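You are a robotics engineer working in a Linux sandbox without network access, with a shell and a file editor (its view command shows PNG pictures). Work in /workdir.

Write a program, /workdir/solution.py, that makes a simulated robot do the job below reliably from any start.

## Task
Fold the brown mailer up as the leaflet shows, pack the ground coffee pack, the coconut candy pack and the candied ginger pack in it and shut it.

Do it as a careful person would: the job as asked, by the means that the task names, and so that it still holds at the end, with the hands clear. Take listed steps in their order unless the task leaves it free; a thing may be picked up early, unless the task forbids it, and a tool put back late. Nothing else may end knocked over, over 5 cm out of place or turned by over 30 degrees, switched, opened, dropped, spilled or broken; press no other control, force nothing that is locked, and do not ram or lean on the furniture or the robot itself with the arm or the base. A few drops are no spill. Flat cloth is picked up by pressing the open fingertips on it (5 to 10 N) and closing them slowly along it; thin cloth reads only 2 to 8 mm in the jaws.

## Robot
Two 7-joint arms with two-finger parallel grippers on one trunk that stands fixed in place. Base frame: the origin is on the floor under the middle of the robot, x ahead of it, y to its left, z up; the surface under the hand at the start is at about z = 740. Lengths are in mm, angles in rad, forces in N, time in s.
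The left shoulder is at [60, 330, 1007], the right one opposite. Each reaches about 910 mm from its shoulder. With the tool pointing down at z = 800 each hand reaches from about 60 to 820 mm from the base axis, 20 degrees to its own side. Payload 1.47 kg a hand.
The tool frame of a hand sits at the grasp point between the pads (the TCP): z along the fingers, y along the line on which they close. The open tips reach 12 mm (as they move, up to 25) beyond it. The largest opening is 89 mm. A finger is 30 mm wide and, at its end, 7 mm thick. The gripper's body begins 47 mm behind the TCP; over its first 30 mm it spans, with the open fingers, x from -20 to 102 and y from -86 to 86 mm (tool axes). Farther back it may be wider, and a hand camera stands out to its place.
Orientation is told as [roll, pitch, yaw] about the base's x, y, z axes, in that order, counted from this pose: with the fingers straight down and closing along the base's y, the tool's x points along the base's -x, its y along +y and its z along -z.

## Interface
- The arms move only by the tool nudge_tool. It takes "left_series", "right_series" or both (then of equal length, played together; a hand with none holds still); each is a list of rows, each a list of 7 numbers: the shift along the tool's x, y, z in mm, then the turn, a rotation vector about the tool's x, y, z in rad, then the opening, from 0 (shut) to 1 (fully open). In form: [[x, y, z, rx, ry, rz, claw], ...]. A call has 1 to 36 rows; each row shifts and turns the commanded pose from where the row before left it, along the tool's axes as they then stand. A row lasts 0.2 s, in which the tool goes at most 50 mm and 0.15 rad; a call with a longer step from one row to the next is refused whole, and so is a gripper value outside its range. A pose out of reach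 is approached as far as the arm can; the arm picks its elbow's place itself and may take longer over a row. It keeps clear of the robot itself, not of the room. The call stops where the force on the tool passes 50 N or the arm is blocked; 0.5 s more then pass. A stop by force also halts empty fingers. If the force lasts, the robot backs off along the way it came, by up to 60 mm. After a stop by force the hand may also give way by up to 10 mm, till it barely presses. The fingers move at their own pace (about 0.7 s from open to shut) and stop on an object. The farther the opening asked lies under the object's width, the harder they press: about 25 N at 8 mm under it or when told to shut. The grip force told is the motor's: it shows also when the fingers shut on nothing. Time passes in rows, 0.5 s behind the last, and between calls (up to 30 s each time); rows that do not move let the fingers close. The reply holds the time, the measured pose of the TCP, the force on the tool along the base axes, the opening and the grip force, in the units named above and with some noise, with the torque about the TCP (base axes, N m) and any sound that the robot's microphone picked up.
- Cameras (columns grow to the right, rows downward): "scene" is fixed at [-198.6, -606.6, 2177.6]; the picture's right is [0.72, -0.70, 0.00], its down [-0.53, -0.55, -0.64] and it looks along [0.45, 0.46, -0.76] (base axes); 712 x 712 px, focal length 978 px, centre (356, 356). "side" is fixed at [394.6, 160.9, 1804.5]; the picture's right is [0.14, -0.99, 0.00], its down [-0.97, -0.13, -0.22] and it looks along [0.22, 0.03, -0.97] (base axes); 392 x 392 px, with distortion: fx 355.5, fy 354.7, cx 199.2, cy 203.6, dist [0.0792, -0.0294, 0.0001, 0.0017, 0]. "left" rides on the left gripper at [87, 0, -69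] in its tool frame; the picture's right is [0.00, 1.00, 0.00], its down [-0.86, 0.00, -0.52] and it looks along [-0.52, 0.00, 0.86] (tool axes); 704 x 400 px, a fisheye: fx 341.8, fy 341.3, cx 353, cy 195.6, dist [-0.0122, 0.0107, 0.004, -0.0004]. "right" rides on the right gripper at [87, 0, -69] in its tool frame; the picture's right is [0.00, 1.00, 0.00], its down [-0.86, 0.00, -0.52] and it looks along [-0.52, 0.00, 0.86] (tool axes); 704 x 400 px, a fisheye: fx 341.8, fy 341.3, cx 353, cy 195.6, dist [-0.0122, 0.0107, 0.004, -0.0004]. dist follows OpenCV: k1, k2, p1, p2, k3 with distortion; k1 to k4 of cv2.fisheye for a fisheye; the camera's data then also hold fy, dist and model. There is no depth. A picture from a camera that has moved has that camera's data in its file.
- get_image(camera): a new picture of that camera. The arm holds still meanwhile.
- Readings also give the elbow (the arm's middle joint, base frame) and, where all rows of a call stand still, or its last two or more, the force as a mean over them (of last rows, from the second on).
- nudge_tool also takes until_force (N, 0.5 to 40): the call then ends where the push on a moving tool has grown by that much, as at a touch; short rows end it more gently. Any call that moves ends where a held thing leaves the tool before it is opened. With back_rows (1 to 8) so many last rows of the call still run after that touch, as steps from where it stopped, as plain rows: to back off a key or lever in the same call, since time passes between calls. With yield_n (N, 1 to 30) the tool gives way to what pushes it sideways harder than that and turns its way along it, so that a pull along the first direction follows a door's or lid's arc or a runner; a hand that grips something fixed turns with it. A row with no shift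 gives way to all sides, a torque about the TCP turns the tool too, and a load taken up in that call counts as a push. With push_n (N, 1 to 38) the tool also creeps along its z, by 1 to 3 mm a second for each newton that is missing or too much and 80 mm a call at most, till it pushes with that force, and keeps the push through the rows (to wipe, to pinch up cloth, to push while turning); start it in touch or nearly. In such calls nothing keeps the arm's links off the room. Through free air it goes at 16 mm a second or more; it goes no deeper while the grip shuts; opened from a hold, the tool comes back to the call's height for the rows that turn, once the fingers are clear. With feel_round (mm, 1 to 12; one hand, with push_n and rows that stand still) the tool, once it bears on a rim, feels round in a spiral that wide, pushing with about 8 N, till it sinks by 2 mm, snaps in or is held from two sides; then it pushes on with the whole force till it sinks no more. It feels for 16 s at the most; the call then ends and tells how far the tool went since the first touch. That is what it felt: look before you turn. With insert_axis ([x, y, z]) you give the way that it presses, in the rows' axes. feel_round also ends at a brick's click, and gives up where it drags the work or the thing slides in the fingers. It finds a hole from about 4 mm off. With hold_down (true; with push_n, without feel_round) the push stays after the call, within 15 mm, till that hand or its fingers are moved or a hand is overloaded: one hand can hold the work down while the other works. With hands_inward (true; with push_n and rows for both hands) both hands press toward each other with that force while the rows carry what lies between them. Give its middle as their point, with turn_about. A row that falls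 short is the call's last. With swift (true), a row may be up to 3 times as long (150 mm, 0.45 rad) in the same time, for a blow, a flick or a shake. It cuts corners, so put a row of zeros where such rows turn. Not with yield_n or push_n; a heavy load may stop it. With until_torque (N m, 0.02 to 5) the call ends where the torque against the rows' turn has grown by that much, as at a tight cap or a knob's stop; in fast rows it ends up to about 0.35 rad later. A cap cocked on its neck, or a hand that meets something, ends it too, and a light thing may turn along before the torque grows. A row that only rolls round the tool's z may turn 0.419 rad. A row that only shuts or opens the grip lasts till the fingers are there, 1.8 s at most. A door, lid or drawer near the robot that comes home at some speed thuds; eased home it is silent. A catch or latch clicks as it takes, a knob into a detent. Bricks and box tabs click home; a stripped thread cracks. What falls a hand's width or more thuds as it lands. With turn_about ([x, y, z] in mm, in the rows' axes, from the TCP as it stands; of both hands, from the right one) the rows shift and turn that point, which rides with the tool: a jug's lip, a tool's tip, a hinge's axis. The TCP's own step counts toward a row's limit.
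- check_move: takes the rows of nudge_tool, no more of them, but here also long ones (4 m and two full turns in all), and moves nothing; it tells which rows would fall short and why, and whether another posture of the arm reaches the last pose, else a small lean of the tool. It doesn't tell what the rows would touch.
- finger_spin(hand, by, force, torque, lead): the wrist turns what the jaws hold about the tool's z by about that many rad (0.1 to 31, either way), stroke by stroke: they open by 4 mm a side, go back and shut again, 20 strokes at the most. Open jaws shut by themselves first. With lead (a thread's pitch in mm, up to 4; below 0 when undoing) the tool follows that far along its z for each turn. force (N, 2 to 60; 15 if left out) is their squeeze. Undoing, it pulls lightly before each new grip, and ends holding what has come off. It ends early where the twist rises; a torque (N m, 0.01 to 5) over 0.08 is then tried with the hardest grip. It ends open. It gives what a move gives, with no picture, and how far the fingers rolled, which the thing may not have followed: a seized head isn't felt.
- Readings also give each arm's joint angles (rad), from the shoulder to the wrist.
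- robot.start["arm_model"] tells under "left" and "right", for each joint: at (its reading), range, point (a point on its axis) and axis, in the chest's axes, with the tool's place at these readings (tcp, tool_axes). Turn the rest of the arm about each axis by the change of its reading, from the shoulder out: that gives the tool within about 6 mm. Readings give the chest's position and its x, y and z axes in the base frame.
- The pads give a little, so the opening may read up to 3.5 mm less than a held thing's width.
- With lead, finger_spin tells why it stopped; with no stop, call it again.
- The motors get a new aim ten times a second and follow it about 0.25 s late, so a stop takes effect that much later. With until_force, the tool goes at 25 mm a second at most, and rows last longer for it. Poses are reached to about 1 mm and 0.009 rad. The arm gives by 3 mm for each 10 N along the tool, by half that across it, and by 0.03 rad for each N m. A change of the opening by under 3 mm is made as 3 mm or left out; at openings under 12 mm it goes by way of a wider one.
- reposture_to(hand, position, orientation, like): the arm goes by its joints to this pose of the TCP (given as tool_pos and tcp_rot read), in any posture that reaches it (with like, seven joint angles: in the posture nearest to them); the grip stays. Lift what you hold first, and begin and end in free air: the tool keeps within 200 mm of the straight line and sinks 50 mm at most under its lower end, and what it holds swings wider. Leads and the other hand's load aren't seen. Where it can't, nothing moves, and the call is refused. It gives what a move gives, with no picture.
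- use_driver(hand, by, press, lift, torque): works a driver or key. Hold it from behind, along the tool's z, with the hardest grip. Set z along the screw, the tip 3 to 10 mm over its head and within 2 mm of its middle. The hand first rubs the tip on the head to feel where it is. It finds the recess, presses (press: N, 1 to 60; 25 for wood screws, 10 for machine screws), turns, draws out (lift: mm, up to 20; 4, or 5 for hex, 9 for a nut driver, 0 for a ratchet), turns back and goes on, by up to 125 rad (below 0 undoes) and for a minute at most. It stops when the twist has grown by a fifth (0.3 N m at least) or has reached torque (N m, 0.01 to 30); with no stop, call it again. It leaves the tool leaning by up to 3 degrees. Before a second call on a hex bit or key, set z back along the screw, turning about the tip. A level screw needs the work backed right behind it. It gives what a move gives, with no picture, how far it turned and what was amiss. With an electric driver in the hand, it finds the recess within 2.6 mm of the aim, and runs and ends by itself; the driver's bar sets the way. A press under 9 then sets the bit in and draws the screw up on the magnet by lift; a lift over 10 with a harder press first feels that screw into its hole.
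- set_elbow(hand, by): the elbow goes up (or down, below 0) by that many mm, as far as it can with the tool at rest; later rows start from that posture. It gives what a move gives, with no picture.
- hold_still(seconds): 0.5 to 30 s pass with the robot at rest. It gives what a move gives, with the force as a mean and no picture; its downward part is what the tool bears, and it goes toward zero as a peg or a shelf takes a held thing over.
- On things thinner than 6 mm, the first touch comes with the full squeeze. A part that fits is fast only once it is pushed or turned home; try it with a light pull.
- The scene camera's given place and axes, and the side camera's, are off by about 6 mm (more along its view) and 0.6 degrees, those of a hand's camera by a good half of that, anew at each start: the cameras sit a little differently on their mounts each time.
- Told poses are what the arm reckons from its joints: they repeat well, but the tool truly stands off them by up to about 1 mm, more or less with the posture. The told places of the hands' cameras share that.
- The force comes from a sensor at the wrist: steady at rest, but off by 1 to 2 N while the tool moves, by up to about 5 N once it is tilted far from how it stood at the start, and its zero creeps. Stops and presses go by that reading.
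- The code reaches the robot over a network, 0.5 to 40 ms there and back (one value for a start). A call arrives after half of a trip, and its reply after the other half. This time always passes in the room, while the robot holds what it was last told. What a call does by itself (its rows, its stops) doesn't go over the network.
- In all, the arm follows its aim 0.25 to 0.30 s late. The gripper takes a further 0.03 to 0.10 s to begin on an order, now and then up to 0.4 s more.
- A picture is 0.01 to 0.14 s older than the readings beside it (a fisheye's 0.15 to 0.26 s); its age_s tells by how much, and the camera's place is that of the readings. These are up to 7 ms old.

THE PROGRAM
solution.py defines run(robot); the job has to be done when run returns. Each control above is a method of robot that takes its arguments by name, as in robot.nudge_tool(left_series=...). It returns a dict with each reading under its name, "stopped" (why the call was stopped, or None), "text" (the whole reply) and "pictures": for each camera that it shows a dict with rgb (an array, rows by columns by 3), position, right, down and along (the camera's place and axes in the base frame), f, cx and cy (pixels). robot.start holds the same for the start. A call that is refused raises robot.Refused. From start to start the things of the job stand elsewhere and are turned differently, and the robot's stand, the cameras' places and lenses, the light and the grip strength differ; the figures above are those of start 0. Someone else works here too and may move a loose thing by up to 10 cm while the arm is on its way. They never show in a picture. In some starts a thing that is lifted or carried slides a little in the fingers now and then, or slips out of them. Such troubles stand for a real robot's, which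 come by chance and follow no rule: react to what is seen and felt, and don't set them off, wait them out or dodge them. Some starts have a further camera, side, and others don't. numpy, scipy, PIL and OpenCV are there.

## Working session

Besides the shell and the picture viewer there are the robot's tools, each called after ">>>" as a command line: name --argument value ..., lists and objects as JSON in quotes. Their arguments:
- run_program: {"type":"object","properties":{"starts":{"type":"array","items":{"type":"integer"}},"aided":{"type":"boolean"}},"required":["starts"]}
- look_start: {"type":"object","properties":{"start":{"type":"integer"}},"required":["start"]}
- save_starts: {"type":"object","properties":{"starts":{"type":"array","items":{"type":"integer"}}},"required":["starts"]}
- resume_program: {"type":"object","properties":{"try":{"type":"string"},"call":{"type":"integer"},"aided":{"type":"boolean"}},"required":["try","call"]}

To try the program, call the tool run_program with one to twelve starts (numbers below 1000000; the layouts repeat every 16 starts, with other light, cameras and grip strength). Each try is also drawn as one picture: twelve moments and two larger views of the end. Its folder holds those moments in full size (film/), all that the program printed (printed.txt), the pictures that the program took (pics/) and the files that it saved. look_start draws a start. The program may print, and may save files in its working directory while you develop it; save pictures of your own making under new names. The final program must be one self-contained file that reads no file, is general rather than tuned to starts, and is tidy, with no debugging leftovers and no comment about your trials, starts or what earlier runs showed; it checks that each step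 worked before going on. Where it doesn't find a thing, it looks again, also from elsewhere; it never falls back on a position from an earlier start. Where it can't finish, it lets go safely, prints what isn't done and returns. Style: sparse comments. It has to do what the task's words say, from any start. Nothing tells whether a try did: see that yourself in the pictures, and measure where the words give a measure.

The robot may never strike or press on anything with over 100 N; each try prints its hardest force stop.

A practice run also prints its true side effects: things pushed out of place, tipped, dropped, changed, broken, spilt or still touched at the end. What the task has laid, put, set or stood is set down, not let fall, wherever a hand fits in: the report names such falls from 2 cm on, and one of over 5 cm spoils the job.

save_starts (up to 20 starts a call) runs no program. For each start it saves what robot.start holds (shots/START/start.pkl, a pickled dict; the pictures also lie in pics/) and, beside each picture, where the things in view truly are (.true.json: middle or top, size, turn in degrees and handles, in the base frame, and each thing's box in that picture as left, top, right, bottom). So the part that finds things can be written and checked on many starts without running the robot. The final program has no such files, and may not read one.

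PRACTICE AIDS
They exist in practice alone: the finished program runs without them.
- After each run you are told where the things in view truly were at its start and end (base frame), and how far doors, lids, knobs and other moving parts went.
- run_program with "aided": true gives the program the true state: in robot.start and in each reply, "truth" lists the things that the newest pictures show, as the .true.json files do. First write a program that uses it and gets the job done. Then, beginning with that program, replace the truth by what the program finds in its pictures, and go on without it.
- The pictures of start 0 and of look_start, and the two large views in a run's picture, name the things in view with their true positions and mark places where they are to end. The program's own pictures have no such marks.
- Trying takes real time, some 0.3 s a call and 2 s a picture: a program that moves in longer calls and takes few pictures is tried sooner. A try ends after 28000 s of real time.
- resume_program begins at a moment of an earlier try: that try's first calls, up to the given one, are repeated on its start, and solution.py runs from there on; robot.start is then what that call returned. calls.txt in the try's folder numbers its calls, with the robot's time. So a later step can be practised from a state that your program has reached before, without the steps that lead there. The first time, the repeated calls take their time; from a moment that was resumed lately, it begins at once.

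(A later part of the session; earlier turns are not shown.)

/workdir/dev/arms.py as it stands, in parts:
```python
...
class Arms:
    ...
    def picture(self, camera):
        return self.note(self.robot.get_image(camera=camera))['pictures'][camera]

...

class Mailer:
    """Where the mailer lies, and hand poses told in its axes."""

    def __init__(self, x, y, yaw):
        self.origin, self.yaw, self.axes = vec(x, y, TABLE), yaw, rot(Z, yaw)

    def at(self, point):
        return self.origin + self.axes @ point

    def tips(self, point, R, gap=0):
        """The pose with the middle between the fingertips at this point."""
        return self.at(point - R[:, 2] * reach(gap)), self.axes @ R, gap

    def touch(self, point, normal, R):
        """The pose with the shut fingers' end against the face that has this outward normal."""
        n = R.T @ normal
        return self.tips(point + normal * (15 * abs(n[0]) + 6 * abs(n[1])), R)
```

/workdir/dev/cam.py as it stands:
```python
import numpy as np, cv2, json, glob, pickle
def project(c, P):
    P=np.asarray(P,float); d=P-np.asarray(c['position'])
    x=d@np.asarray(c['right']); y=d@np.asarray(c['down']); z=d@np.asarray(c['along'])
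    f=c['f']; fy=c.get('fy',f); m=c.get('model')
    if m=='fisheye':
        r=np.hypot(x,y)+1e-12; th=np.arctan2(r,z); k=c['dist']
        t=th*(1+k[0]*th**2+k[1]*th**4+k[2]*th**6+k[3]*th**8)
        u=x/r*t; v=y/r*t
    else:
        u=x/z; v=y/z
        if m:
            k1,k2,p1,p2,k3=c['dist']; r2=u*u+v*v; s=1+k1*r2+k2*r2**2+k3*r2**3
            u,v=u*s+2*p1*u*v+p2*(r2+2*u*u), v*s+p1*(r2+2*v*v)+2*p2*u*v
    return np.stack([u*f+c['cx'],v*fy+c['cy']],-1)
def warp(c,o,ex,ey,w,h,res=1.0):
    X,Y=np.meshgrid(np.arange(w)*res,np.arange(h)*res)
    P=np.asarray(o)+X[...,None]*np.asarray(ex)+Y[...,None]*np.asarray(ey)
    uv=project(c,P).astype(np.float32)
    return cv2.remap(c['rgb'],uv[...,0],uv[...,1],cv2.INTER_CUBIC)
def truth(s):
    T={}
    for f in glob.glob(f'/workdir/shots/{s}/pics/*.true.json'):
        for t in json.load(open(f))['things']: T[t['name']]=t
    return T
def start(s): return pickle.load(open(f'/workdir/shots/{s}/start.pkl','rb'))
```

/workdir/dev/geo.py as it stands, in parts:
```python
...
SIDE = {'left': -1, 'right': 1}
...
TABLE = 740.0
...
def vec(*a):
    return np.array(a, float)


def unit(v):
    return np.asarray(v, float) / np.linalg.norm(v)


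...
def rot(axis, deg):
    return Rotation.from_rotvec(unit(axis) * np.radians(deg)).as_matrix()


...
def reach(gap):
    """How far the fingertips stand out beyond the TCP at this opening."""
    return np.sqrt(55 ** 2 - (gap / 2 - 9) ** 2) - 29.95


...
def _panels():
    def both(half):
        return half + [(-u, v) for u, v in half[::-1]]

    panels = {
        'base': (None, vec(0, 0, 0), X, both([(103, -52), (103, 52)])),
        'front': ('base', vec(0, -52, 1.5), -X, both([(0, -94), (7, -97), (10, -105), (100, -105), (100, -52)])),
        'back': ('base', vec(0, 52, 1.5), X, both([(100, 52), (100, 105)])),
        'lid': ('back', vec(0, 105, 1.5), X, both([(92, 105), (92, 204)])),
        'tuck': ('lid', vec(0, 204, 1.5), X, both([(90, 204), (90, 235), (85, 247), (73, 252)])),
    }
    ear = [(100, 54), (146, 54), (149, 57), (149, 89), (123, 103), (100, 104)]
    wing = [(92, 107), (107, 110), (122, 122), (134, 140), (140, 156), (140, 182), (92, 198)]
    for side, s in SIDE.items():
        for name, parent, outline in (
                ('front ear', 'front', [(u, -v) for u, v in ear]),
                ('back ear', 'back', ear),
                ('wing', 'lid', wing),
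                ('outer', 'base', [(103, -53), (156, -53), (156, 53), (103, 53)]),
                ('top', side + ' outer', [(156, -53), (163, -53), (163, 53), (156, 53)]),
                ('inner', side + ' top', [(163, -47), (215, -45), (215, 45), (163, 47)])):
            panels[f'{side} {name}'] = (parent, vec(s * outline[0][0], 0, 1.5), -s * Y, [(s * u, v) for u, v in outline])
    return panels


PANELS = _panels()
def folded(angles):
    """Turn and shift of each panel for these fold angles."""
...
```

```bash
cd /workdir && python3 -c "
import sys; sys.path.insert(0,'dev')
from cam import *
ims=[cv2.resize(start(s)['pictures']['scene']['rgb'],(356,356),interpolation=cv2.INTER_AREA) for s in range(16)]
cv2.imwrite('/tmp/m.png',np.vstack([np.hstack(ims[i*4:i*4+4]) for i in range(4)])[...,::-1])
for s in range(16):
    S=start(s); print(s, list(S['pictures']), S['left_tool_pos'], S['right_tool_pos'], S['chest position'], np.round(S['pictures']['scene']['position']), S['pictures']['scene']['rgb'].shape, S['pictures']['left']['rgb'].shape)
print({k:v for k,v in S['pictures']['left'].items() if k!='rgb'})
"
```

```text
0 ['scene', 'right', 'left', 'side'] [454.1, 269.7, 1063.0] [433.4, -161.9, 1004.5] [-0.0, -0.0, 1007.1] [-199. -607. 2178.] (712, 712, 3) (400, 704, 3)
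1 ['scene', 'right', 'left', 'side'] [499.0, 191.2, 993.1] [385.7, -256.9, 1081.2] [-0.1, 0.1, 1007.0] [ 757. -521. 1508.] (712, 712, 3) (400, 704, 3)
2 ['scene', 'right', 'left', 'side'] [428.4, 174.6, 1036.9] [448.1, -670.3, 1004.3] [0.0, -0.1, 1006.9] [ 595.  733. 1466.] (712, 712, 3) (400, 704, 3)
3 ['scene', 'right', 'left', 'side'] [448.0, 116.5, 1026.1] [306.5, -645.6, 977.8] [0.0, -0.1, 1007.1] [ 271. -839. 1583.] (712, 712, 3) (400, 704, 3)
4 ['scene', 'right', 'left', 'side'] [463.7, 181.3, 982.4] [461.3, -224.2, 977.1] [0.1, 0.0, 1007.0] [ 485.  696. 1405.] (712, 712, 3) (400, 704, 3)
5 ['scene', 'right', 'left', 'side'] [448.9, 257.2, 1028.3] [438.0, -150.1, 1013.6] [0.1, -0.2, 1007.1] [ 472.  748. 1604.] (712, 712, 3) (400, 704, 3)
6 ['scene', 'right', 'left', 'side'] [448.4, 115.2, 987.0] [415.1, -205.2, 1044.9] [0.2, -0.1, 1007.1] [ 288. -949. 1661.] (712, 712, 3) (400, 704, 3)
7 ['scene', 'right', 'left', 'side'] [615.7, 249.5, 984.5] [434.2, -160.4, 1059.7] [-0.1, -0.0, 1007.0] [1040. -416. 1428.] (712, 712, 3) (400, 704, 3)
8 ['scene', 'right', 'left', 'side'] [460.0, 48.7, 1003.1] [365.0, -285.7, 1081.9] [0.1, 0.0, 1007.0] [ 199. -806. 1375.] (712, 712, 3) (400, 704, 3)
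9 ['scene', 'right', 'left', 'side'] [453.8, 89.5, 1031.3] [495.8, -252.3, 996.9] [0.2, -0.0, 1007.1] [ 486. -630. 1511.] (712, 712, 3) (400, 704, 3)
10 ['scene', 'right', 'left', 'side'] [447.8, 116.7, 1021.4] [448.9, -209.8, 973.6] [-0.1, -0.1, 1007.0] [ 425.  661. 1975.] (712, 712, 3) (400, 704, 3)
11 ['scene', 'right', 'left', 'side'] [417.2, 200.9, 1041.4] [460.4, -655.7, 1066.6] [0.2, -0.0, 1007.1] [ 272. -745. 1683.] (712, 712, 3) (400, 704, 3)
12 ['scene', 'right', 'left', 'side'] [528.5, 31.5, 1066.4] [384.7, -258.0, 1073.6] [0.1, -0.1, 1007.1] [ 466.  754. 1378.] (712, 712, 3) (400, 704, 3)
13 ['scene', 'right', 'left', 'side'] [370.8, 125.7, 1071.3] [420.6, -192.5, 1056.1] [0.1, 0.2, 1007.0] [ 373.  586. 1563.] (712, 712, 3) (400, 704, 3)
14 ['scene', 'right', 'left', 'side'] [380.4, 94.0, 1075.9] [442.8, -276.1, 996.1] [-0.1, -0.1, 1007.1] [ 310.  520. 1579.] (712, 712, 3) (400, 704, 3)
15 ['scene', 'right', 'left', 'side'] [427.2, 177.6, 1066.9] [574.6, -283.1, 996.7] [-0.0, 0.0, 1007.1] [ 310.  613. 1517.] (712, 712, 3) (400, 704, 3)
{'position': array([ 340.5,  177.2, 1136.3]), 'right': array([ 0.0013,  1.    , -0.0021]), 'down': array([ 0.8555, -0.    ,  0.5178]), 'along': array([ 0.5178, -0.0025, -0.8555]), 'f': 341.8, 'cx': 353.0, 'cy': 195.6, 'fy': 341.3, 'dist': array([-0.0122,  0.0107,  0.004 , -0.0004]), 'model': 'fisheye', 'age_s': 0.197}
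```

View /tmp/m.png

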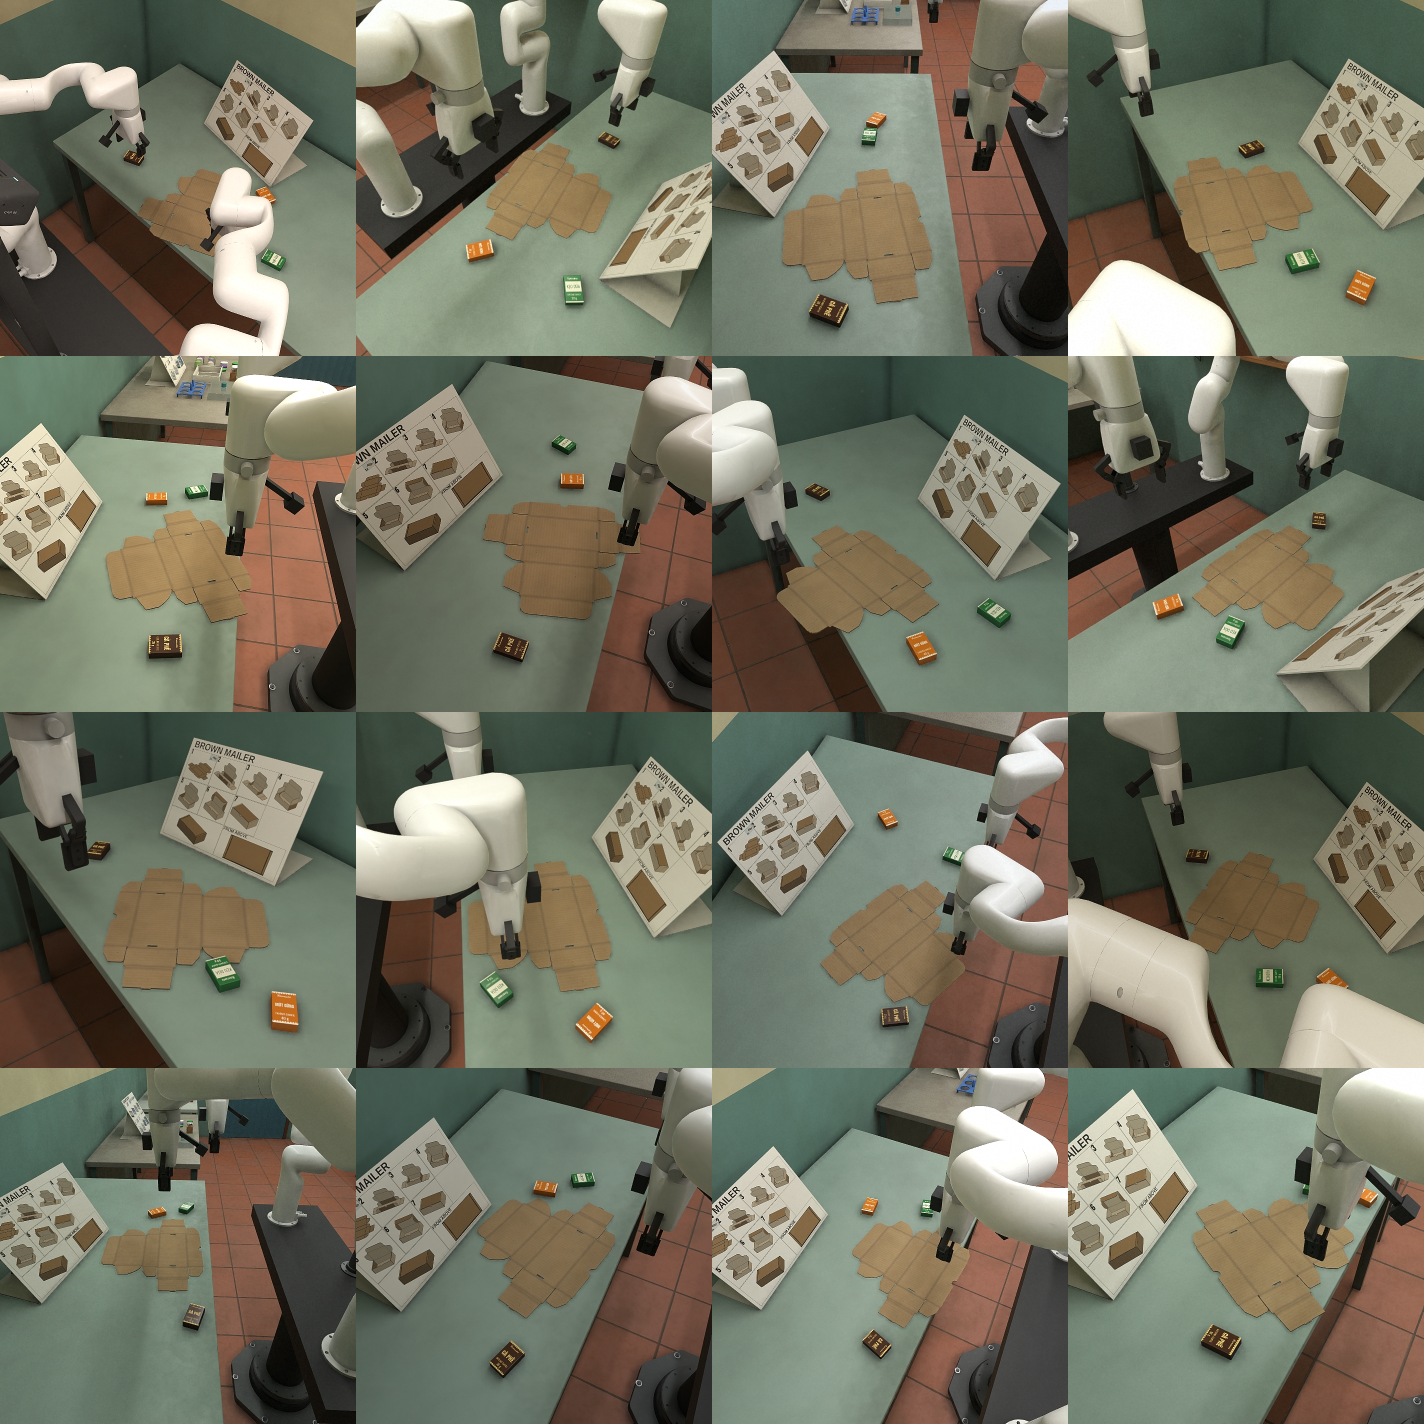

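```bash
cd /workdir && python3 -c "
import sys; sys.path.insert(0,'dev')
from cam import *
ims=[cv2.resize(start(s)['pictures'][h]['rgb'],(352,200),interpolation=cv2.INTER_AREA) for s in range(16) for h in ('left','right')]
cv2.imwrite('/tmp/m.png',np.vstack([np.hstack(ims[i*4:i*4+4]) for i in range(8)])[...,::-1])
"; cat runs/046_start7/pics/$(ls runs/046_start7/pics | grep left.json | head -1); ls runs/046_start7/pics | head -5
```

```text
{"position": [412.8, 226.7, 856.5], "right": [0.0209, 0.4186, -0.908], "down": [0.8782, 0.4263, 0.2168], "along": [0.4778, -0.8019, -0.3588], "f": 341.8, "cx": 353.0, "cy": 195.6, "fy": 341.3, "dist": [-0.0122, 0.0107, 0.004, -0.0004], "model": "fisheye", "age_s": 0.227}745_left.json
745_left.png
746_scene.json
746_scene.png
754_scene.json
```

View /tmp/m.png

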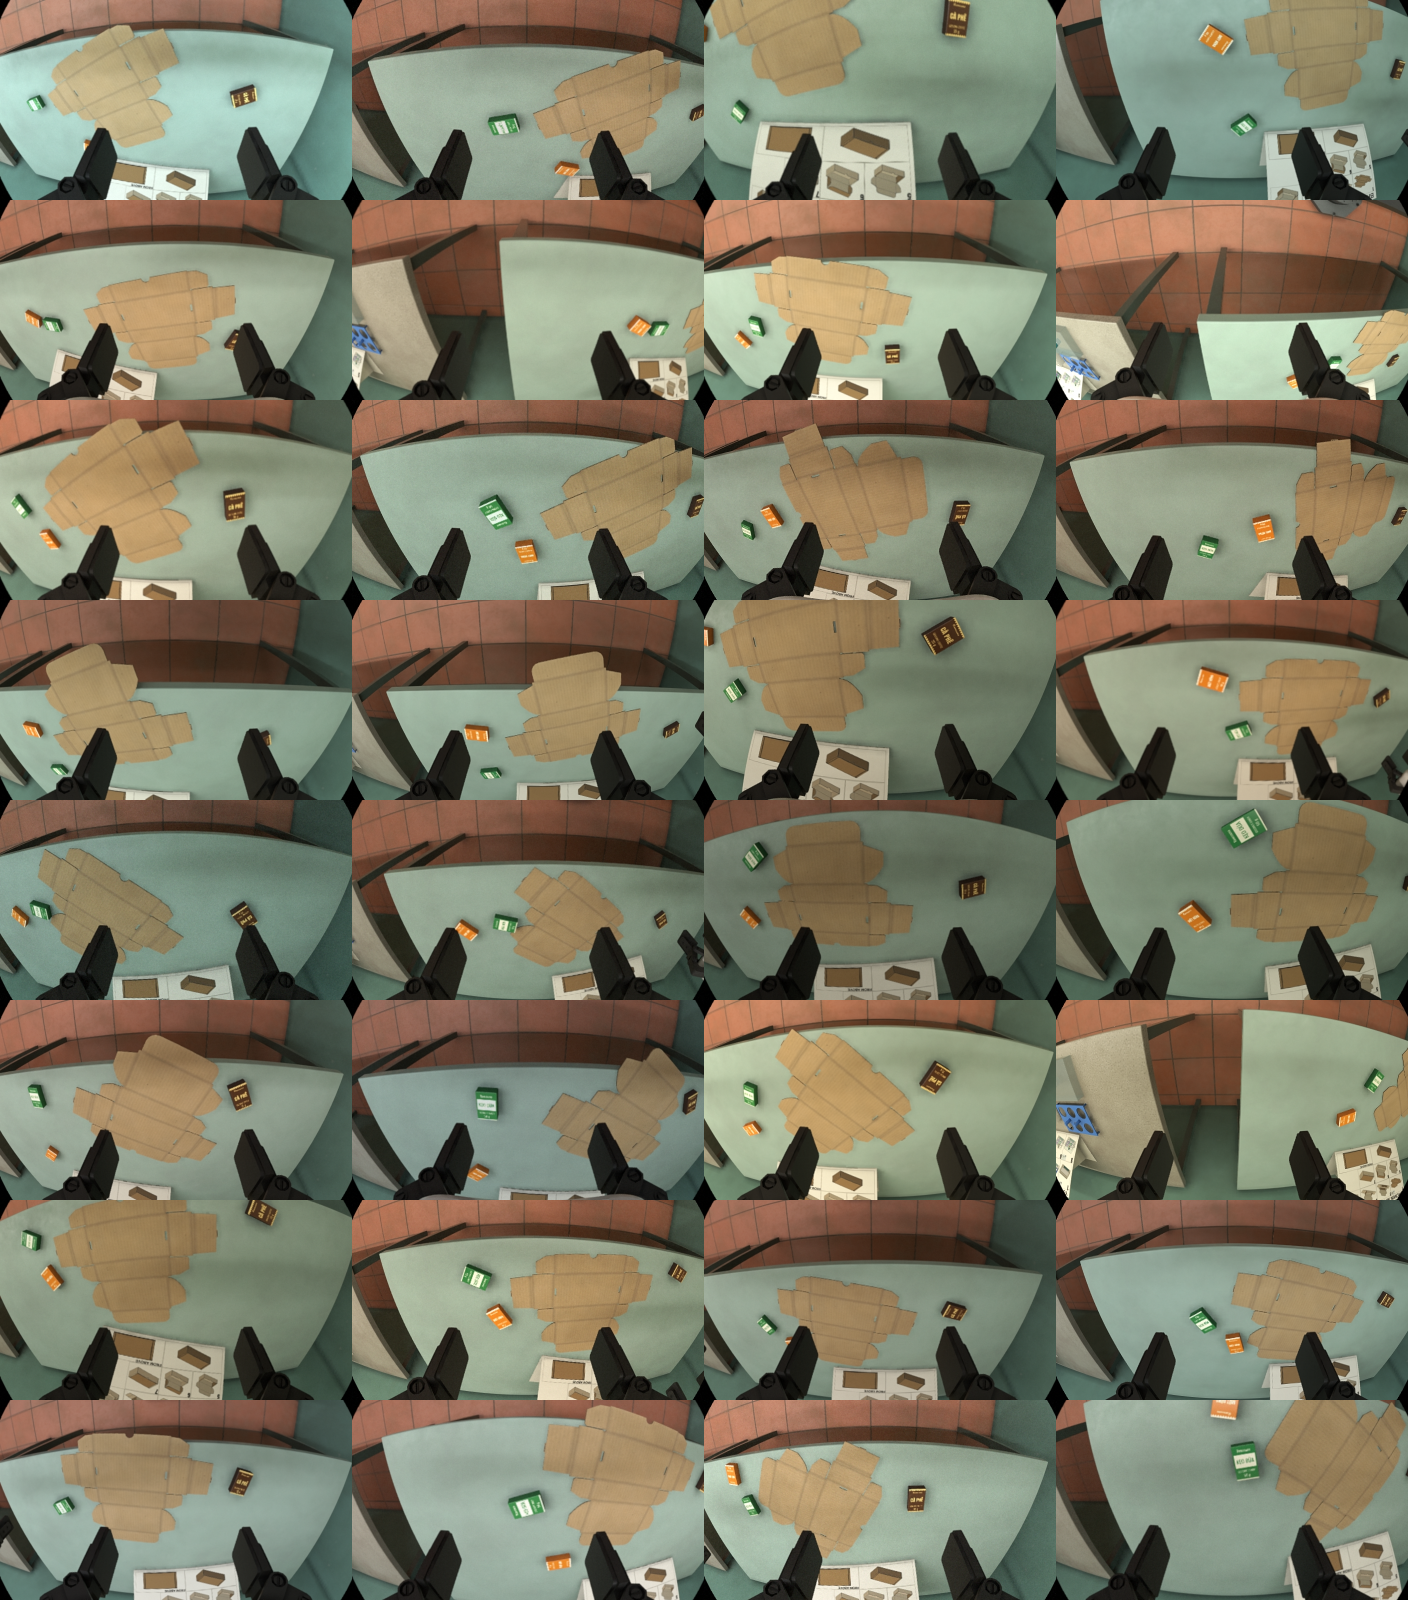

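```bash
cd /workdir/dev && cat > v1.py <<'EOF'
from cam import *
from geo import *
np.set_printoptions(precision=2,suppress=True,linewidth=220)
def chroma(rgb):
    L=np.log(cv2.GaussianBlur(rgb.astype(np.float32),(0,0),0.7)+4)
    return np.stack([L[...,0]-L[...,1],L[...,2]-L[...,1],L[...,1]],-1)
def samp(c,C,P):
    uv=project(c,P); ok=(uv[:,0]>20)&(uv[:,0]<684)&(uv[:,1]>5)&(uv[:,1]<250)
    uv=uv[ok].round().astype(int); return C[uv[:,1],uv[:,0]]
rng=np.random.default_rng(0)
for s in range(16):
    S=start(s); T=truth(s); m=T['brown mailer']; R=rot(Z,m['yaw'])
    for h in ('left','right'):
        c=S['pictures'][h]; C=chroma(c['rgb'])
        card=samp(c,C,np.c_[rng.uniform(-90,90,300),rng.uniform(-90,230,300),np.full(300,2)]@R.T+m['centre'])
        tab=samp(c,C,np.c_[rng.uniform(560,700,600),rng.uniform(-600,600,600),np.full(600,740)])
        fl=samp(c,C,np.c_[rng.uniform(100,350,600),rng.uniform(-600,600,600),np.full(600,0)])
        if len(card)<20 or len(tab)<20: continue
        tab=tab[tab[:,0]<np.percentile(tab[:,0],50)+.05]
        t=np.median(tab,0); out=[t,np.median(card,0)-t,card.std(0)[:2],np.median(fl,0)-t if len(fl)>10 else None]
        for n in ('ground coffee pack','coconut candy pack','candied ginger pack'):
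            if n not in T: continue
            p=T[n]; q=samp(c,C,np.c_[rng.uniform(-18,18,200),rng.uniform(-30,30,200),np.full(200,11)]@rot(Z,p['yaw']).T+p['centre'])
            out.append(np.median(q,0)-t if len(q)>50 else None)
        print(s,h[0],*out)
EOF
python3 v1.py; python3 - <<'EOF'
import glob,cv2,numpy as np
for f in sorted(glob.glob('/workdir/runs/037_start7/pics/*_right.png'))+sorted(glob.glob('/workdir/runs/046_start7/pics/*_right.png'))[::4]+glob.glob('/workdir/shots/7/pics/*_right.png'):
    im=cv2.imread(f)[...,::-1].astype(float); L=np.log(im+4); a=L[...,0]-L[...,1]; m=(a<0.02)&(im[...,1]>90)
    print(f[-22:], np.median(im[m],0), m.mean().round(2), im.mean().round())
EOF
```

```text
0 l [-0.19 -0.05  5.4 ] [ 0.27 -0.2  -0.17] [0.   0.01] [ 0.45 -0.1  -0.43] [ 0.39 -0.36 -0.66] [-0.05 -0.08  0.06] None
0 r [-0.1  -0.11  5.17] [ 0.27 -0.21 -0.18] [0.01 0.01] [ 0.5  -0.13 -0.64] None [-0.27 -0.25 -0.  ] None
1 l [-0.15 -0.14  5.04] [ 0.29 -0.2  -0.03] [0.01 0.01] [ 0.28 -0.19 -0.02] [ 0.41 -0.32 -0.73] [-0.04 -0.12  0.27] None
1 r [-0.19 -0.1   5.03] [ 0.28 -0.21 -0.09] [0.01 0.01] [ 0.28 -0.19 -0.02] None None [ 0.6  -0.76 -0.09]
2 l [-0.07 -0.13  5.25] [ 0.27 -0.22 -0.14] [0.   0.01] [ 0.45 -0.1  -0.5 ] None None [ 0.35 -0.35 -0.05]
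3 l [-0.11 -0.14  5.35] [ 0.27 -0.21 -0.14] [0.   0.01] [ 0.44 -0.1  -0.44] None [-0.21 -0.24  0.  ] None
4 l [-0.08 -0.15  5.18] [ 0.28 -0.23 -0.12] [0.01 0.01] [ 0.46 -0.1  -0.34] [ 0.43 -0.38 -0.78] [-0.14 -0.15  0.13] None
4 r [-0.13 -0.12  5.17] [ 0.28 -0.24 -0.22] [0.01 0.01] [ 0.52 -0.15 -0.68] None [-0.18 -0.21  0.12] None
5 l [-0.07 -0.13  5.11] [ 0.28 -0.23 -0.17] [0.02 0.03] [ 0.48 -0.11 -0.5 ] [ 0.41 -0.38 -1.03] None [ 0.58 -0.78 -0.15]
5 r [-0.06 -0.15  5.14] [ 0.28 -0.24 -0.24] [0.02 0.01] [ 0.51 -0.14 -0.7 ] None None [ 0.5  -0.61 -0.17]
6 l [-0.14 -0.11  5.13] [ 0.28 -0.22 -0.12] [0.   0.01] [ 0.49 -0.1  -0.65] None None None
6 r [-0.13 -0.12  5.15] [ 0.28 -0.22 -0.15] [0.02 0.01] [ 0.51 -0.14 -0.72] None None None
7 l [-0.1  -0.18  4.86] [ 0.3  -0.2   0.01] [0.02 0.02] None [ 0.49 -0.36 -0.92] [-0.14 -0.21  0.22] None
7 r [-0.06 -0.17  5.11] [ 0.28 -0.24 -0.19] [0.   0.01] [ 0.52 -0.14 -0.69] [ 0.36 -0.38 -0.72] None [ 0.58 -0.74 -0.17]
8 l [-0.2  -0.1   4.97] [ 0.3  -0.21 -0.07] [0.01 0.01] [ 0.5  -0.08 -0.46] [ 0.48 -0.38 -0.88] [-0.13 -0.2   0.13] [ 0.54 -0.56  0.02]
8 r [-0.12 -0.14  4.96] [ 0.3  -0.21 -0.07] [0.01 0.01] [ 0.53 -0.12 -0.68] [ 0.42 -0.4  -0.67] [ 0.01 -0.1   0.35] None
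9 l [-0.11 -0.16  4.81] [ 0.31 -0.22 -0.23] [0.02 0.02] [ 0.49 -0.1  -0.46] [ 0.47 -0.42 -0.93] [-0.23 -0.24  0.02] [ 0.57 -0.65 -0.11]
9 r [-0.13 -0.17  4.95] [ 0.3  -0.22 -0.25] [0.01 0.01] [ 0.   -0.   -0.06] None [-0.22 -0.23  0.01] [ 0.63 -0.89 -0.17]
10 l [-0.09 -0.1   5.11] [ 0.28 -0.22 -0.14] [0.01 0.01] [ 0.49 -0.11 -0.48] [ 0.47 -0.41 -0.94] [-0.12 -0.17  0.13] None
10 r [-0.14 -0.05  5.07] [ 0.28 -0.23 -0.26] [0.01 0.02] [ 0.52 -0.14 -0.8 ] [ 0.39 -0.37 -0.82] [-0.13 -0.16  0.06] None
11 l [-0.07 -0.18  5.24] [ 0.27 -0.23 -0.18] [0.   0.01] [ 0.46 -0.12 -0.43] [ 0.43 -0.39 -0.89] [-0.07 -0.1   0.12] None
11 r [-0.09 -0.18  5.13] [ 0.27 -0.23 -0.19] [0.   0.01] [ 0.53 -0.16 -0.67] None [-0.09 -0.15  0.04] [ 0.53 -0.73 -0.13]
12 l [-0.1  -0.18  4.9 ] [ 0.29 -0.21 -0.05] [0.02 0.02] None [ 0.43 -0.31 -0.68] [-0.15 -0.13  0.23] [ 0.56 -0.69  0.04]
12 r [-0.09 -0.18  5.  ] [ 0.28 -0.2  -0.03] [0.01 0.01] [ 0.52 -0.11 -0.49] [ 0.42 -0.35 -0.69] [-0.21 -0.21  0.21] [ 0.57 -0.82  0.02]
13 l [-0.1  -0.11  5.08] [ 0.29 -0.23 -0.17] [0.01 0.01] [ 0.49 -0.11 -0.58] [ 0.44 -0.42 -0.81] [-0.35 -0.36 -0.07] None
13 r [-0.14 -0.09  5.13] [ 0.29 -0.22 -0.15] [0.01 0.01] [ 0.51 -0.13 -0.68] [ 0.38 -0.37 -0.69] [-0.17 -0.21  0.07] None
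14 l [-0.12 -0.06  5.18] [ 0.28 -0.22 -0.22] [0.   0.01] [ 0.48 -0.1  -0.55] [ 0.42 -0.37 -0.81] [-0.08 -0.12  0.08] None
14 r [-0.11 -0.08  5.23] [ 0.27 -0.22 -0.21] [0.01 0.01] [ 0.5  -0.14 -0.64] None [-0.12 -0.17  0.07] None
15 l [-0.11 -0.11  5.21] [ 0.27 -0.21 -0.11] [0.01 0.01] [ 0.46 -0.1  -0.41] [ 0.42 -0.35 -0.79] [-0.25 -0.29 -0.03] [ 0.51 -0.66 -0.08]
15 r [-0.11 -0.11  5.04] [ 0.28 -0.23 -0.18] [0.01 0.01] None None [-0.07 -0.16  0.05] [ 0.5  -0.35  0.02]
rt7/pics/361_right.png [151. 160. 134.] 0.27 83.0
rt7/pics/384_right.png [147. 155. 129.] 0.52 105.0
rt7/pics/394_right.png [153. 161. 135.] 0.55 110.0
rt7/pics/431_right.png [155. 165. 138.] 0.39 92.0
rt7/pics/434_right.png [147. 156. 130.] 0.49 105.0
rt7/pics/759_right.png [142. 150. 124.] 0.22 79.0
rt7/pics/773_right.png [148. 158. 130.] 0.25 87.0
rt7/pics/789_right.png [145. 154. 127.] 0.22 87.0
rt7/pics/807_right.png [149. 159. 131.] 0.28 90.0
s/7/pics/000_right.png [145. 153. 128.] 0.41 106.0
```

```bash
cd /workdir/dev
python3 - <<'EOF'
s=open('arms.py').read()
i=s.index('class Mailer'); open('arms.py','w').write(s[:i].rstrip()+'\n')
EOF
cat > see.py <<'EOF'


class Mailer:
    """Where the mailer lies and how it is folded, and hand poses told in its axes."""

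    def __init__(self, x, y, yaw, angles=None):
        self.origin, self.yaw, self.axes = vec(x, y, TABLE), yaw, rot(Z, yaw)
        self.angles = {name: 0.0 for name in PANELS} | (angles or {})

    def changed(self, x=0, y=0, yaw=0, **angles):
        return Mailer(self.origin[0] + x, self.origin[1] + y, self.yaw + yaw,
                      {name: now + angles.get(name, 0) for name, now in self.angles.items()})

    def panels(self):
        return {name: (self.axes @ R, self.at(t)) for name, (R, t) in folded(self.angles).items()}

    def rims(self):
        """Points on the panels' rims, and the way the rim runs at each."""
        parts = [(SLABS[name][2] @ R.T + t, SLABS[name][3] @ R.T) for name, (R, t) in self.panels().items()]
        return [np.vstack(p) for p in zip(*parts)]

    def covers(self, eye, points):
        """Which of the rays from the eye through these points meet card."""
        met = np.zeros(len(points), bool)
        for name, (R, t) in self.panels().items():
            normals, offsets = SLABS[name][:2]
            rate = normals @ R.T @ (points - eye).T + 1e-9
            far = (offsets - normals @ R.T @ (eye - t))[:, None] / rate
            met |= np.where(rate < 0, far, 0).max(0) < np.where(rate > 0, far, np.inf).min(0)
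        return met

    def at(self, point):
        return self.origin + self.axes @ point

    def tips(self, point, R, gap=0):
        """The pose with the middle between the fingertips at this point."""
        return self.at(point - R[:, 2] * reach(gap)), self.axes @ R, gap

    def touch(self, point, normal, R):
        """The pose with the shut fingers' end against the face that has this outward normal."""
        n = R.T @ normal
        return self.tips(point + normal * (15 * abs(n[0]) + 6 * abs(n[1])), R)


def slab(outline):
    """A panel as half-spaces, with points along the rims of both its faces."""
    corners = np.array([(*c, 0) for c in outline], float)
    normals, offsets, points, runs = [Z, -Z], [3, 0], [], []
    for a, b in zip(corners, np.roll(corners, -1, 0)):
        out = unit(np.cross(b - a, Z))
        out *= np.sign(out @ (a - corners.mean(0)))
        normals.append(out)
        offsets.append(out @ a)
        n = max(1, int(np.linalg.norm(b - a) / 7))
        points += [a + (b - a) * (k + 0.5) / n + z * Z for k in range(n) for z in (0, 3)]
        runs += [unit(b - a)] * 2 * n
    return [np.array(part) for part in (normals, offsets, points, runs)]


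SLABS = {name: slab(panel[3]) for name, panel in PANELS.items()}


def tones(rgb):
    """Log of red over green, of blue over green, and of green."""
    r, g, b = np.log(cv2.GaussianBlur(rgb.astype(np.float32), (0, 0), 0.7) + 4).transpose(2, 0, 1)
    return np.dstack([r - g, b - g, g])


def table_tone(rgb):
    """The commonest tone among the bright greenish pixels."""
    found = tones(rgb).reshape(-1, 3)
    found = found[(found[:, 0] < 0.03) & (found[:, 2] > np.percentile(found[:, 2], 60))]
    return np.median(found, 0)


class View:
    """A hand camera's picture, sorted by colour into card, table and floor."""

    def __init__(self, hand, picture, table, mount):
        self.hand, self.picture = hand, picture
        self.told = np.column_stack([picture[k] for k in ('right', 'down', 'along')])
        self.seat(mount)
        self.red, self.blue, self.light = (tones(picture['rgb']) - table).transpose(2, 0, 1)
        brown = (0.79 * self.red - 0.61 * self.blue) / 0.356
        pink = (0.61 * self.red + 0.79 * self.blue) / 0.2
        self.card = np.clip(brown, 0, 1) * np.clip(1 - pink, 0, 1) * (self.light > -1.7)
        self.table = np.clip(1 - np.hypot(brown, 1.2 * pink), 0, 1) * (self.light > -1.1)
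        self.floor = np.clip(pink, 0, 1) * (brown > 0.8) * (self.light > -1.7)
        self.ground = self.table + self.floor

    def seat(self, mount):
        """Corrects the told place of the camera by a shift (mm) and a turn (degrees) in its own axes."""
        self.eye = self.picture['position'] + self.told @ mount[:3]
        self.axes = self.told @ Rotation.from_rotvec(np.radians(mount[3:])).as_matrix()

    def pixels(self, points):
        c = self.picture
        x, y, z = np.moveaxis((points - self.eye) @ self.axes, -1, 0)
        r = np.hypot(x, y) + 1e-9
        angle = np.minimum(np.arctan2(r, z), 1.5)
        scale = angle * (1 + sum(k * angle ** (2 * i + 2) for i, k in enumerate(c['dist']))) / r
        return c['cx'] + c['f'] * x * scale, c['cy'] + c['fy'] * y * scale

    def read(self, layer, points):
        column, row = self.pixels(points)
        return ndimage.map_coordinates(layer, [row, column], order=1)

    def border(self, inner, outer, points, out, span):
        """How far along `out` from each point the one colour gives way to the other; nan where it doesn't."""
        steps = np.linspace(-span, span, 21)
        band = max(1.2, span / 6) * vec(0.5, 1, 1.5)
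        at = points[:, None, None] + out[:, None, None] * (steps[:, None] + np.r_[-band, band])[..., None]
        score = self.read(inner, at[:, :, :3]).mean(2) * self.read(outer, at[:, :, 3:]).mean(2)
        best = (score - 0.15 * abs(steps) / span).argmax(1)
        peak = score[np.arange(len(best)), best]
        weight = np.maximum(score - 0.6 * peak[:, None], 0) * (abs(steps - steps[best, None]) < 2 * band[1]) + 1e-9
        return np.where((peak > 0.4) & (best % 20 > 0), weight @ steps / weight.sum(1), np.nan)

    def outline(self, box, span):
        """The rim points on the mailer's outline, each with the plane through the eye in which it was seen."""
        points, runs = box.rims()
        out = np.cross(points - self.eye, runs)
        out /= np.linalg.norm(out, axis=1)[:, None]
        side = box.covers(self.eye, points - 0.5 * out) * 1 - box.covers(self.eye, points + 0.5 * out)
        index = np.flatnonzero(side)
        points, runs, out = points[index], runs[index], out[index] * side[index, None]
        found = self.border(self.card, self.ground, points, out, span)
        shown = self.read(self.card + self.ground, points) > 0.5
        planes = np.cross(points + found[:, None] * out - self.eye, runs) * side[index, None]
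        planes = planes / np.linalg.norm(planes, axis=1)[:, None] @ self.axes
        seen = np.isfinite(found)
        return index[seen], planes[seen], np.sum(shown | seen)


def fit(box, views, loose, mounts=None, spans=(24, 14, 8, 4, 3)):
    """Moves the mailer, bends the loose panels (name: how many degrees they may be off) and, if given, reseats the
    cameras, till its outline lies on that in the pictures. Also returns the share of the outline that agrees."""
    names = ['x', 'y', 'yaw', *loose]
    doubt = vec(40, 40, 20, *loose.values(), *[3, 3, 3, 0.4, 0.4, 0.4] * len(mounts or ()))

    def state(x):
        for hand, mount in zip(mounts or (), x[len(names):].reshape(-1, 6)):
            mounts[hand] = mount
        for view in views if mounts else ():
            view.seat(mounts[view.hand])
        return box.changed(**dict(zip(names, x)))

    def misses(x):
        points = state(x).rims()[0]
        return np.concatenate([np.sum((points[index] - view.eye) @ view.axes * planes, 1)
                               for view, (index, planes, _) in zip(views, seen)])

    x = np.zeros(len(doubt))
    for span in spans:
        seen = [view.outline(state(x), span) for view in views]
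        miss = misses(x)
        slope = np.column_stack([(misses(x + 0.05 * d) - miss) / 0.05 for d in np.eye(len(x))])
        step = np.zeros(len(x))
        for scale in span * vec(0.6, 0.4, 0.3, 0.2, 0.2):
            weight = 0.5 / (1 + ((miss + slope @ step) / scale) ** 2) ** 2
            step = np.linalg.solve(slope.T * weight @ slope + np.diag(doubt ** -2), -slope.T * weight @ miss - x / doubt ** 2)
        x += step
    miss = misses(x)
    return state(x), np.sum(abs(miss) < 2) / max(sum(s[2] for s in seen), 80)


def search(box, views, span, turn, step):
    """The place within that many mm and degrees where the mailer lies best on the card in the pictures."""
    points = (box.rims()[0] - box.origin)[::17]
    shifts = np.mgrid[-span:span + 1:step, -span:span + 1:step, :1].reshape(3, -1).T
    best = []
    for yaw in np.arange(-turn, turn + 1, step / 2):
        at = box.origin + shifts[:, None] + points @ rot(Z, yaw).T
        score = sum(view.read(view.card - view.ground, at).sum(1) for view in views)
        best.append((score.max(), *shifts[score.argmax(), :2], yaw))
    return box.changed(*max(best)[1:])
EOF
python3 - <<'EOF'
s=open('geo.py').read()
s=s.replace("both([(0, -94), (7, -97), (10, -105), (100, -105), (100, -52)])","both([(100, -105), (100, -52)])")
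open('geo.py','w').write(s)
EOF
cat > vv.py <<'EOF'
import json, glob, time, sys
from cam import start, truth
exec(open('/workdir/dev/geo.py').read()); exec(open('/workdir/dev/see.py').read())
np.set_printoptions(precision=2,suppress=True,linewidth=220)
def load(f):
    c=json.load(open(f[:-4]+'.json')); c={k:np.array(v) if isinstance(v,list) else v for k,v in c.items()}
    c['rgb']=cv2.imread(f)[...,::-1].copy(); return c
def draw(view,box,span=4):
    im=view.picture['rgb'][...,::-1].copy(); P,T=box.rims()
    out=np.cross(P-view.eye,T); out/=np.linalg.norm(out,axis=1)[:,None]
    sil=np.flatnonzero(box.covers(view.eye,P-.5*out)!=box.covers(view.eye,P+.5*out))
    idx,pl,_=view.outline(box,span); m=np.sum((P[idx]-view.eye)@view.axes*pl,1); good=set(idx[abs(m)<2])
    for i in sil:
        u,v=view.pixels(P[i]); 
        if abs(u)<2000 and abs(v)<2000: cv2.circle(im,(int(u*16),int(v*16)),20,(0,255,0) if i in good else (255,0,255),-1,cv2.LINE_AA,4)
    return im
def grid(ims,cols,f='/tmp/m.png',sc=1):
    ims=[cv2.resize(i,None,fx=sc,fy=sc,interpolation=cv2.INTER_AREA) for i in ims]
    while len(ims)%cols: ims.append(ims[0]*0)
    cv2.imwrite(f,np.vstack([np.hstack(ims[i:i+cols]) for i in range(0,len(ims),cols)]))
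EOF
cat > v2.py <<'EOF'
from vv import *
ims=[]
for s in range(16):
    S=start(s); m=truth(s)['brown mailer']
    V=[View(h,S['pictures'][h],table_tone(S['pictures'][h]['rgb']),np.zeros(6)) for h in SIDE]
    t=time.time(); b=search(Mailer(560,0,0),V,240,180,20); t1=time.time()
    b2,q=fit(b,V,{}); t2=time.time()
    print(s,m['centre'][:2],m['yaw'],b.origin[:2],b.yaw,b2.origin[:2]-m['centre'][:2],round((b2.yaw-m['yaw']+180)%360-180,1),round(q,2),round(t1-t,2),round(t2-t1,2))
    if s in (0,6,9): ims+=[draw(v,b2) for v in V]
grid(ims,2)
EOF
python3 v2.py
```

```text
0 [550.0, 61.0] -67.0 [600. 160.] 170.0 [49.05 89.39] -122.0 0.05 0.28 0.08
1 [334.0, -13.0] -78.0 [320.   0.] -80.0 [-0.22 -1.68] -0.2 0.39 0.28 0.08
2 [614.0, 119.0] -80.0 [680. 180.] 160.0 [62.72 56.17] -119.6 0.02 0.27 0.07
3 [579.0, -25.0] -100.0 [620. -80.] 20.0 [ 45.7  -50.65] 116.2 0.04 0.25 0.07
4 [544.0, 13.0] -63.0 [640.   0.] 60.0 [ 91.72 -17.66] 121.4 0.05 0.27 0.07
5 [612.0, 123.0] 13.0 [540. 200.] -110.0 [-78.98  71.92] -122.9 0.08 0.29 0.08
6 [685.0, -60.0] 104.0 [ 640. -120.] -10.0 [-47.82 -55.94] -114.7 0.04 0.3 0.08
7 [572.0, 72.0] -87.0 [660. 140.] 150.0 [71.32 63.14] -120.8 0.07 0.32 0.08
8 [604.0, -128.0] -128.0 [ 640. -220.] 0.0 [ 37.06 -97.31] 130.6 0.03 0.33 0.09
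9 [650.0, -45.0] 89.0 [560.   0.] -140.0 [-101.14   44.56] 131.2 0.04 0.32 0.08
10 [675.0, 28.0] 63.0 [560.  20.] -60.0 [-100.13  -18.4 ] -121.6 0.08 0.27 0.08
11 [552.0, 119.0] -135.0 [560.  40.] -10.0 [  4.8  -91.98] 124.7 0.08 0.24 0.07
12 [518.0, -87.0] -87.0 [600. -20.] 150.0 [72.71 62.57] -121.5 0.08 0.24 0.08
13 [582.0, 19.0] -101.0 [660. -40.] 30.0 [ 85.88 -59.69] 132.0 0.03 0.25 0.07
14 [459.0, -26.0] -96.0 [560.  20.] 140.0 [86.88 48.32] -121.1 0.03 0.26 0.07
15 [633.0, 36.0] 152.0 [520.   0.] -90.0 [-102.4   -22.63] 116.9 0.06 0.25 0.07
```

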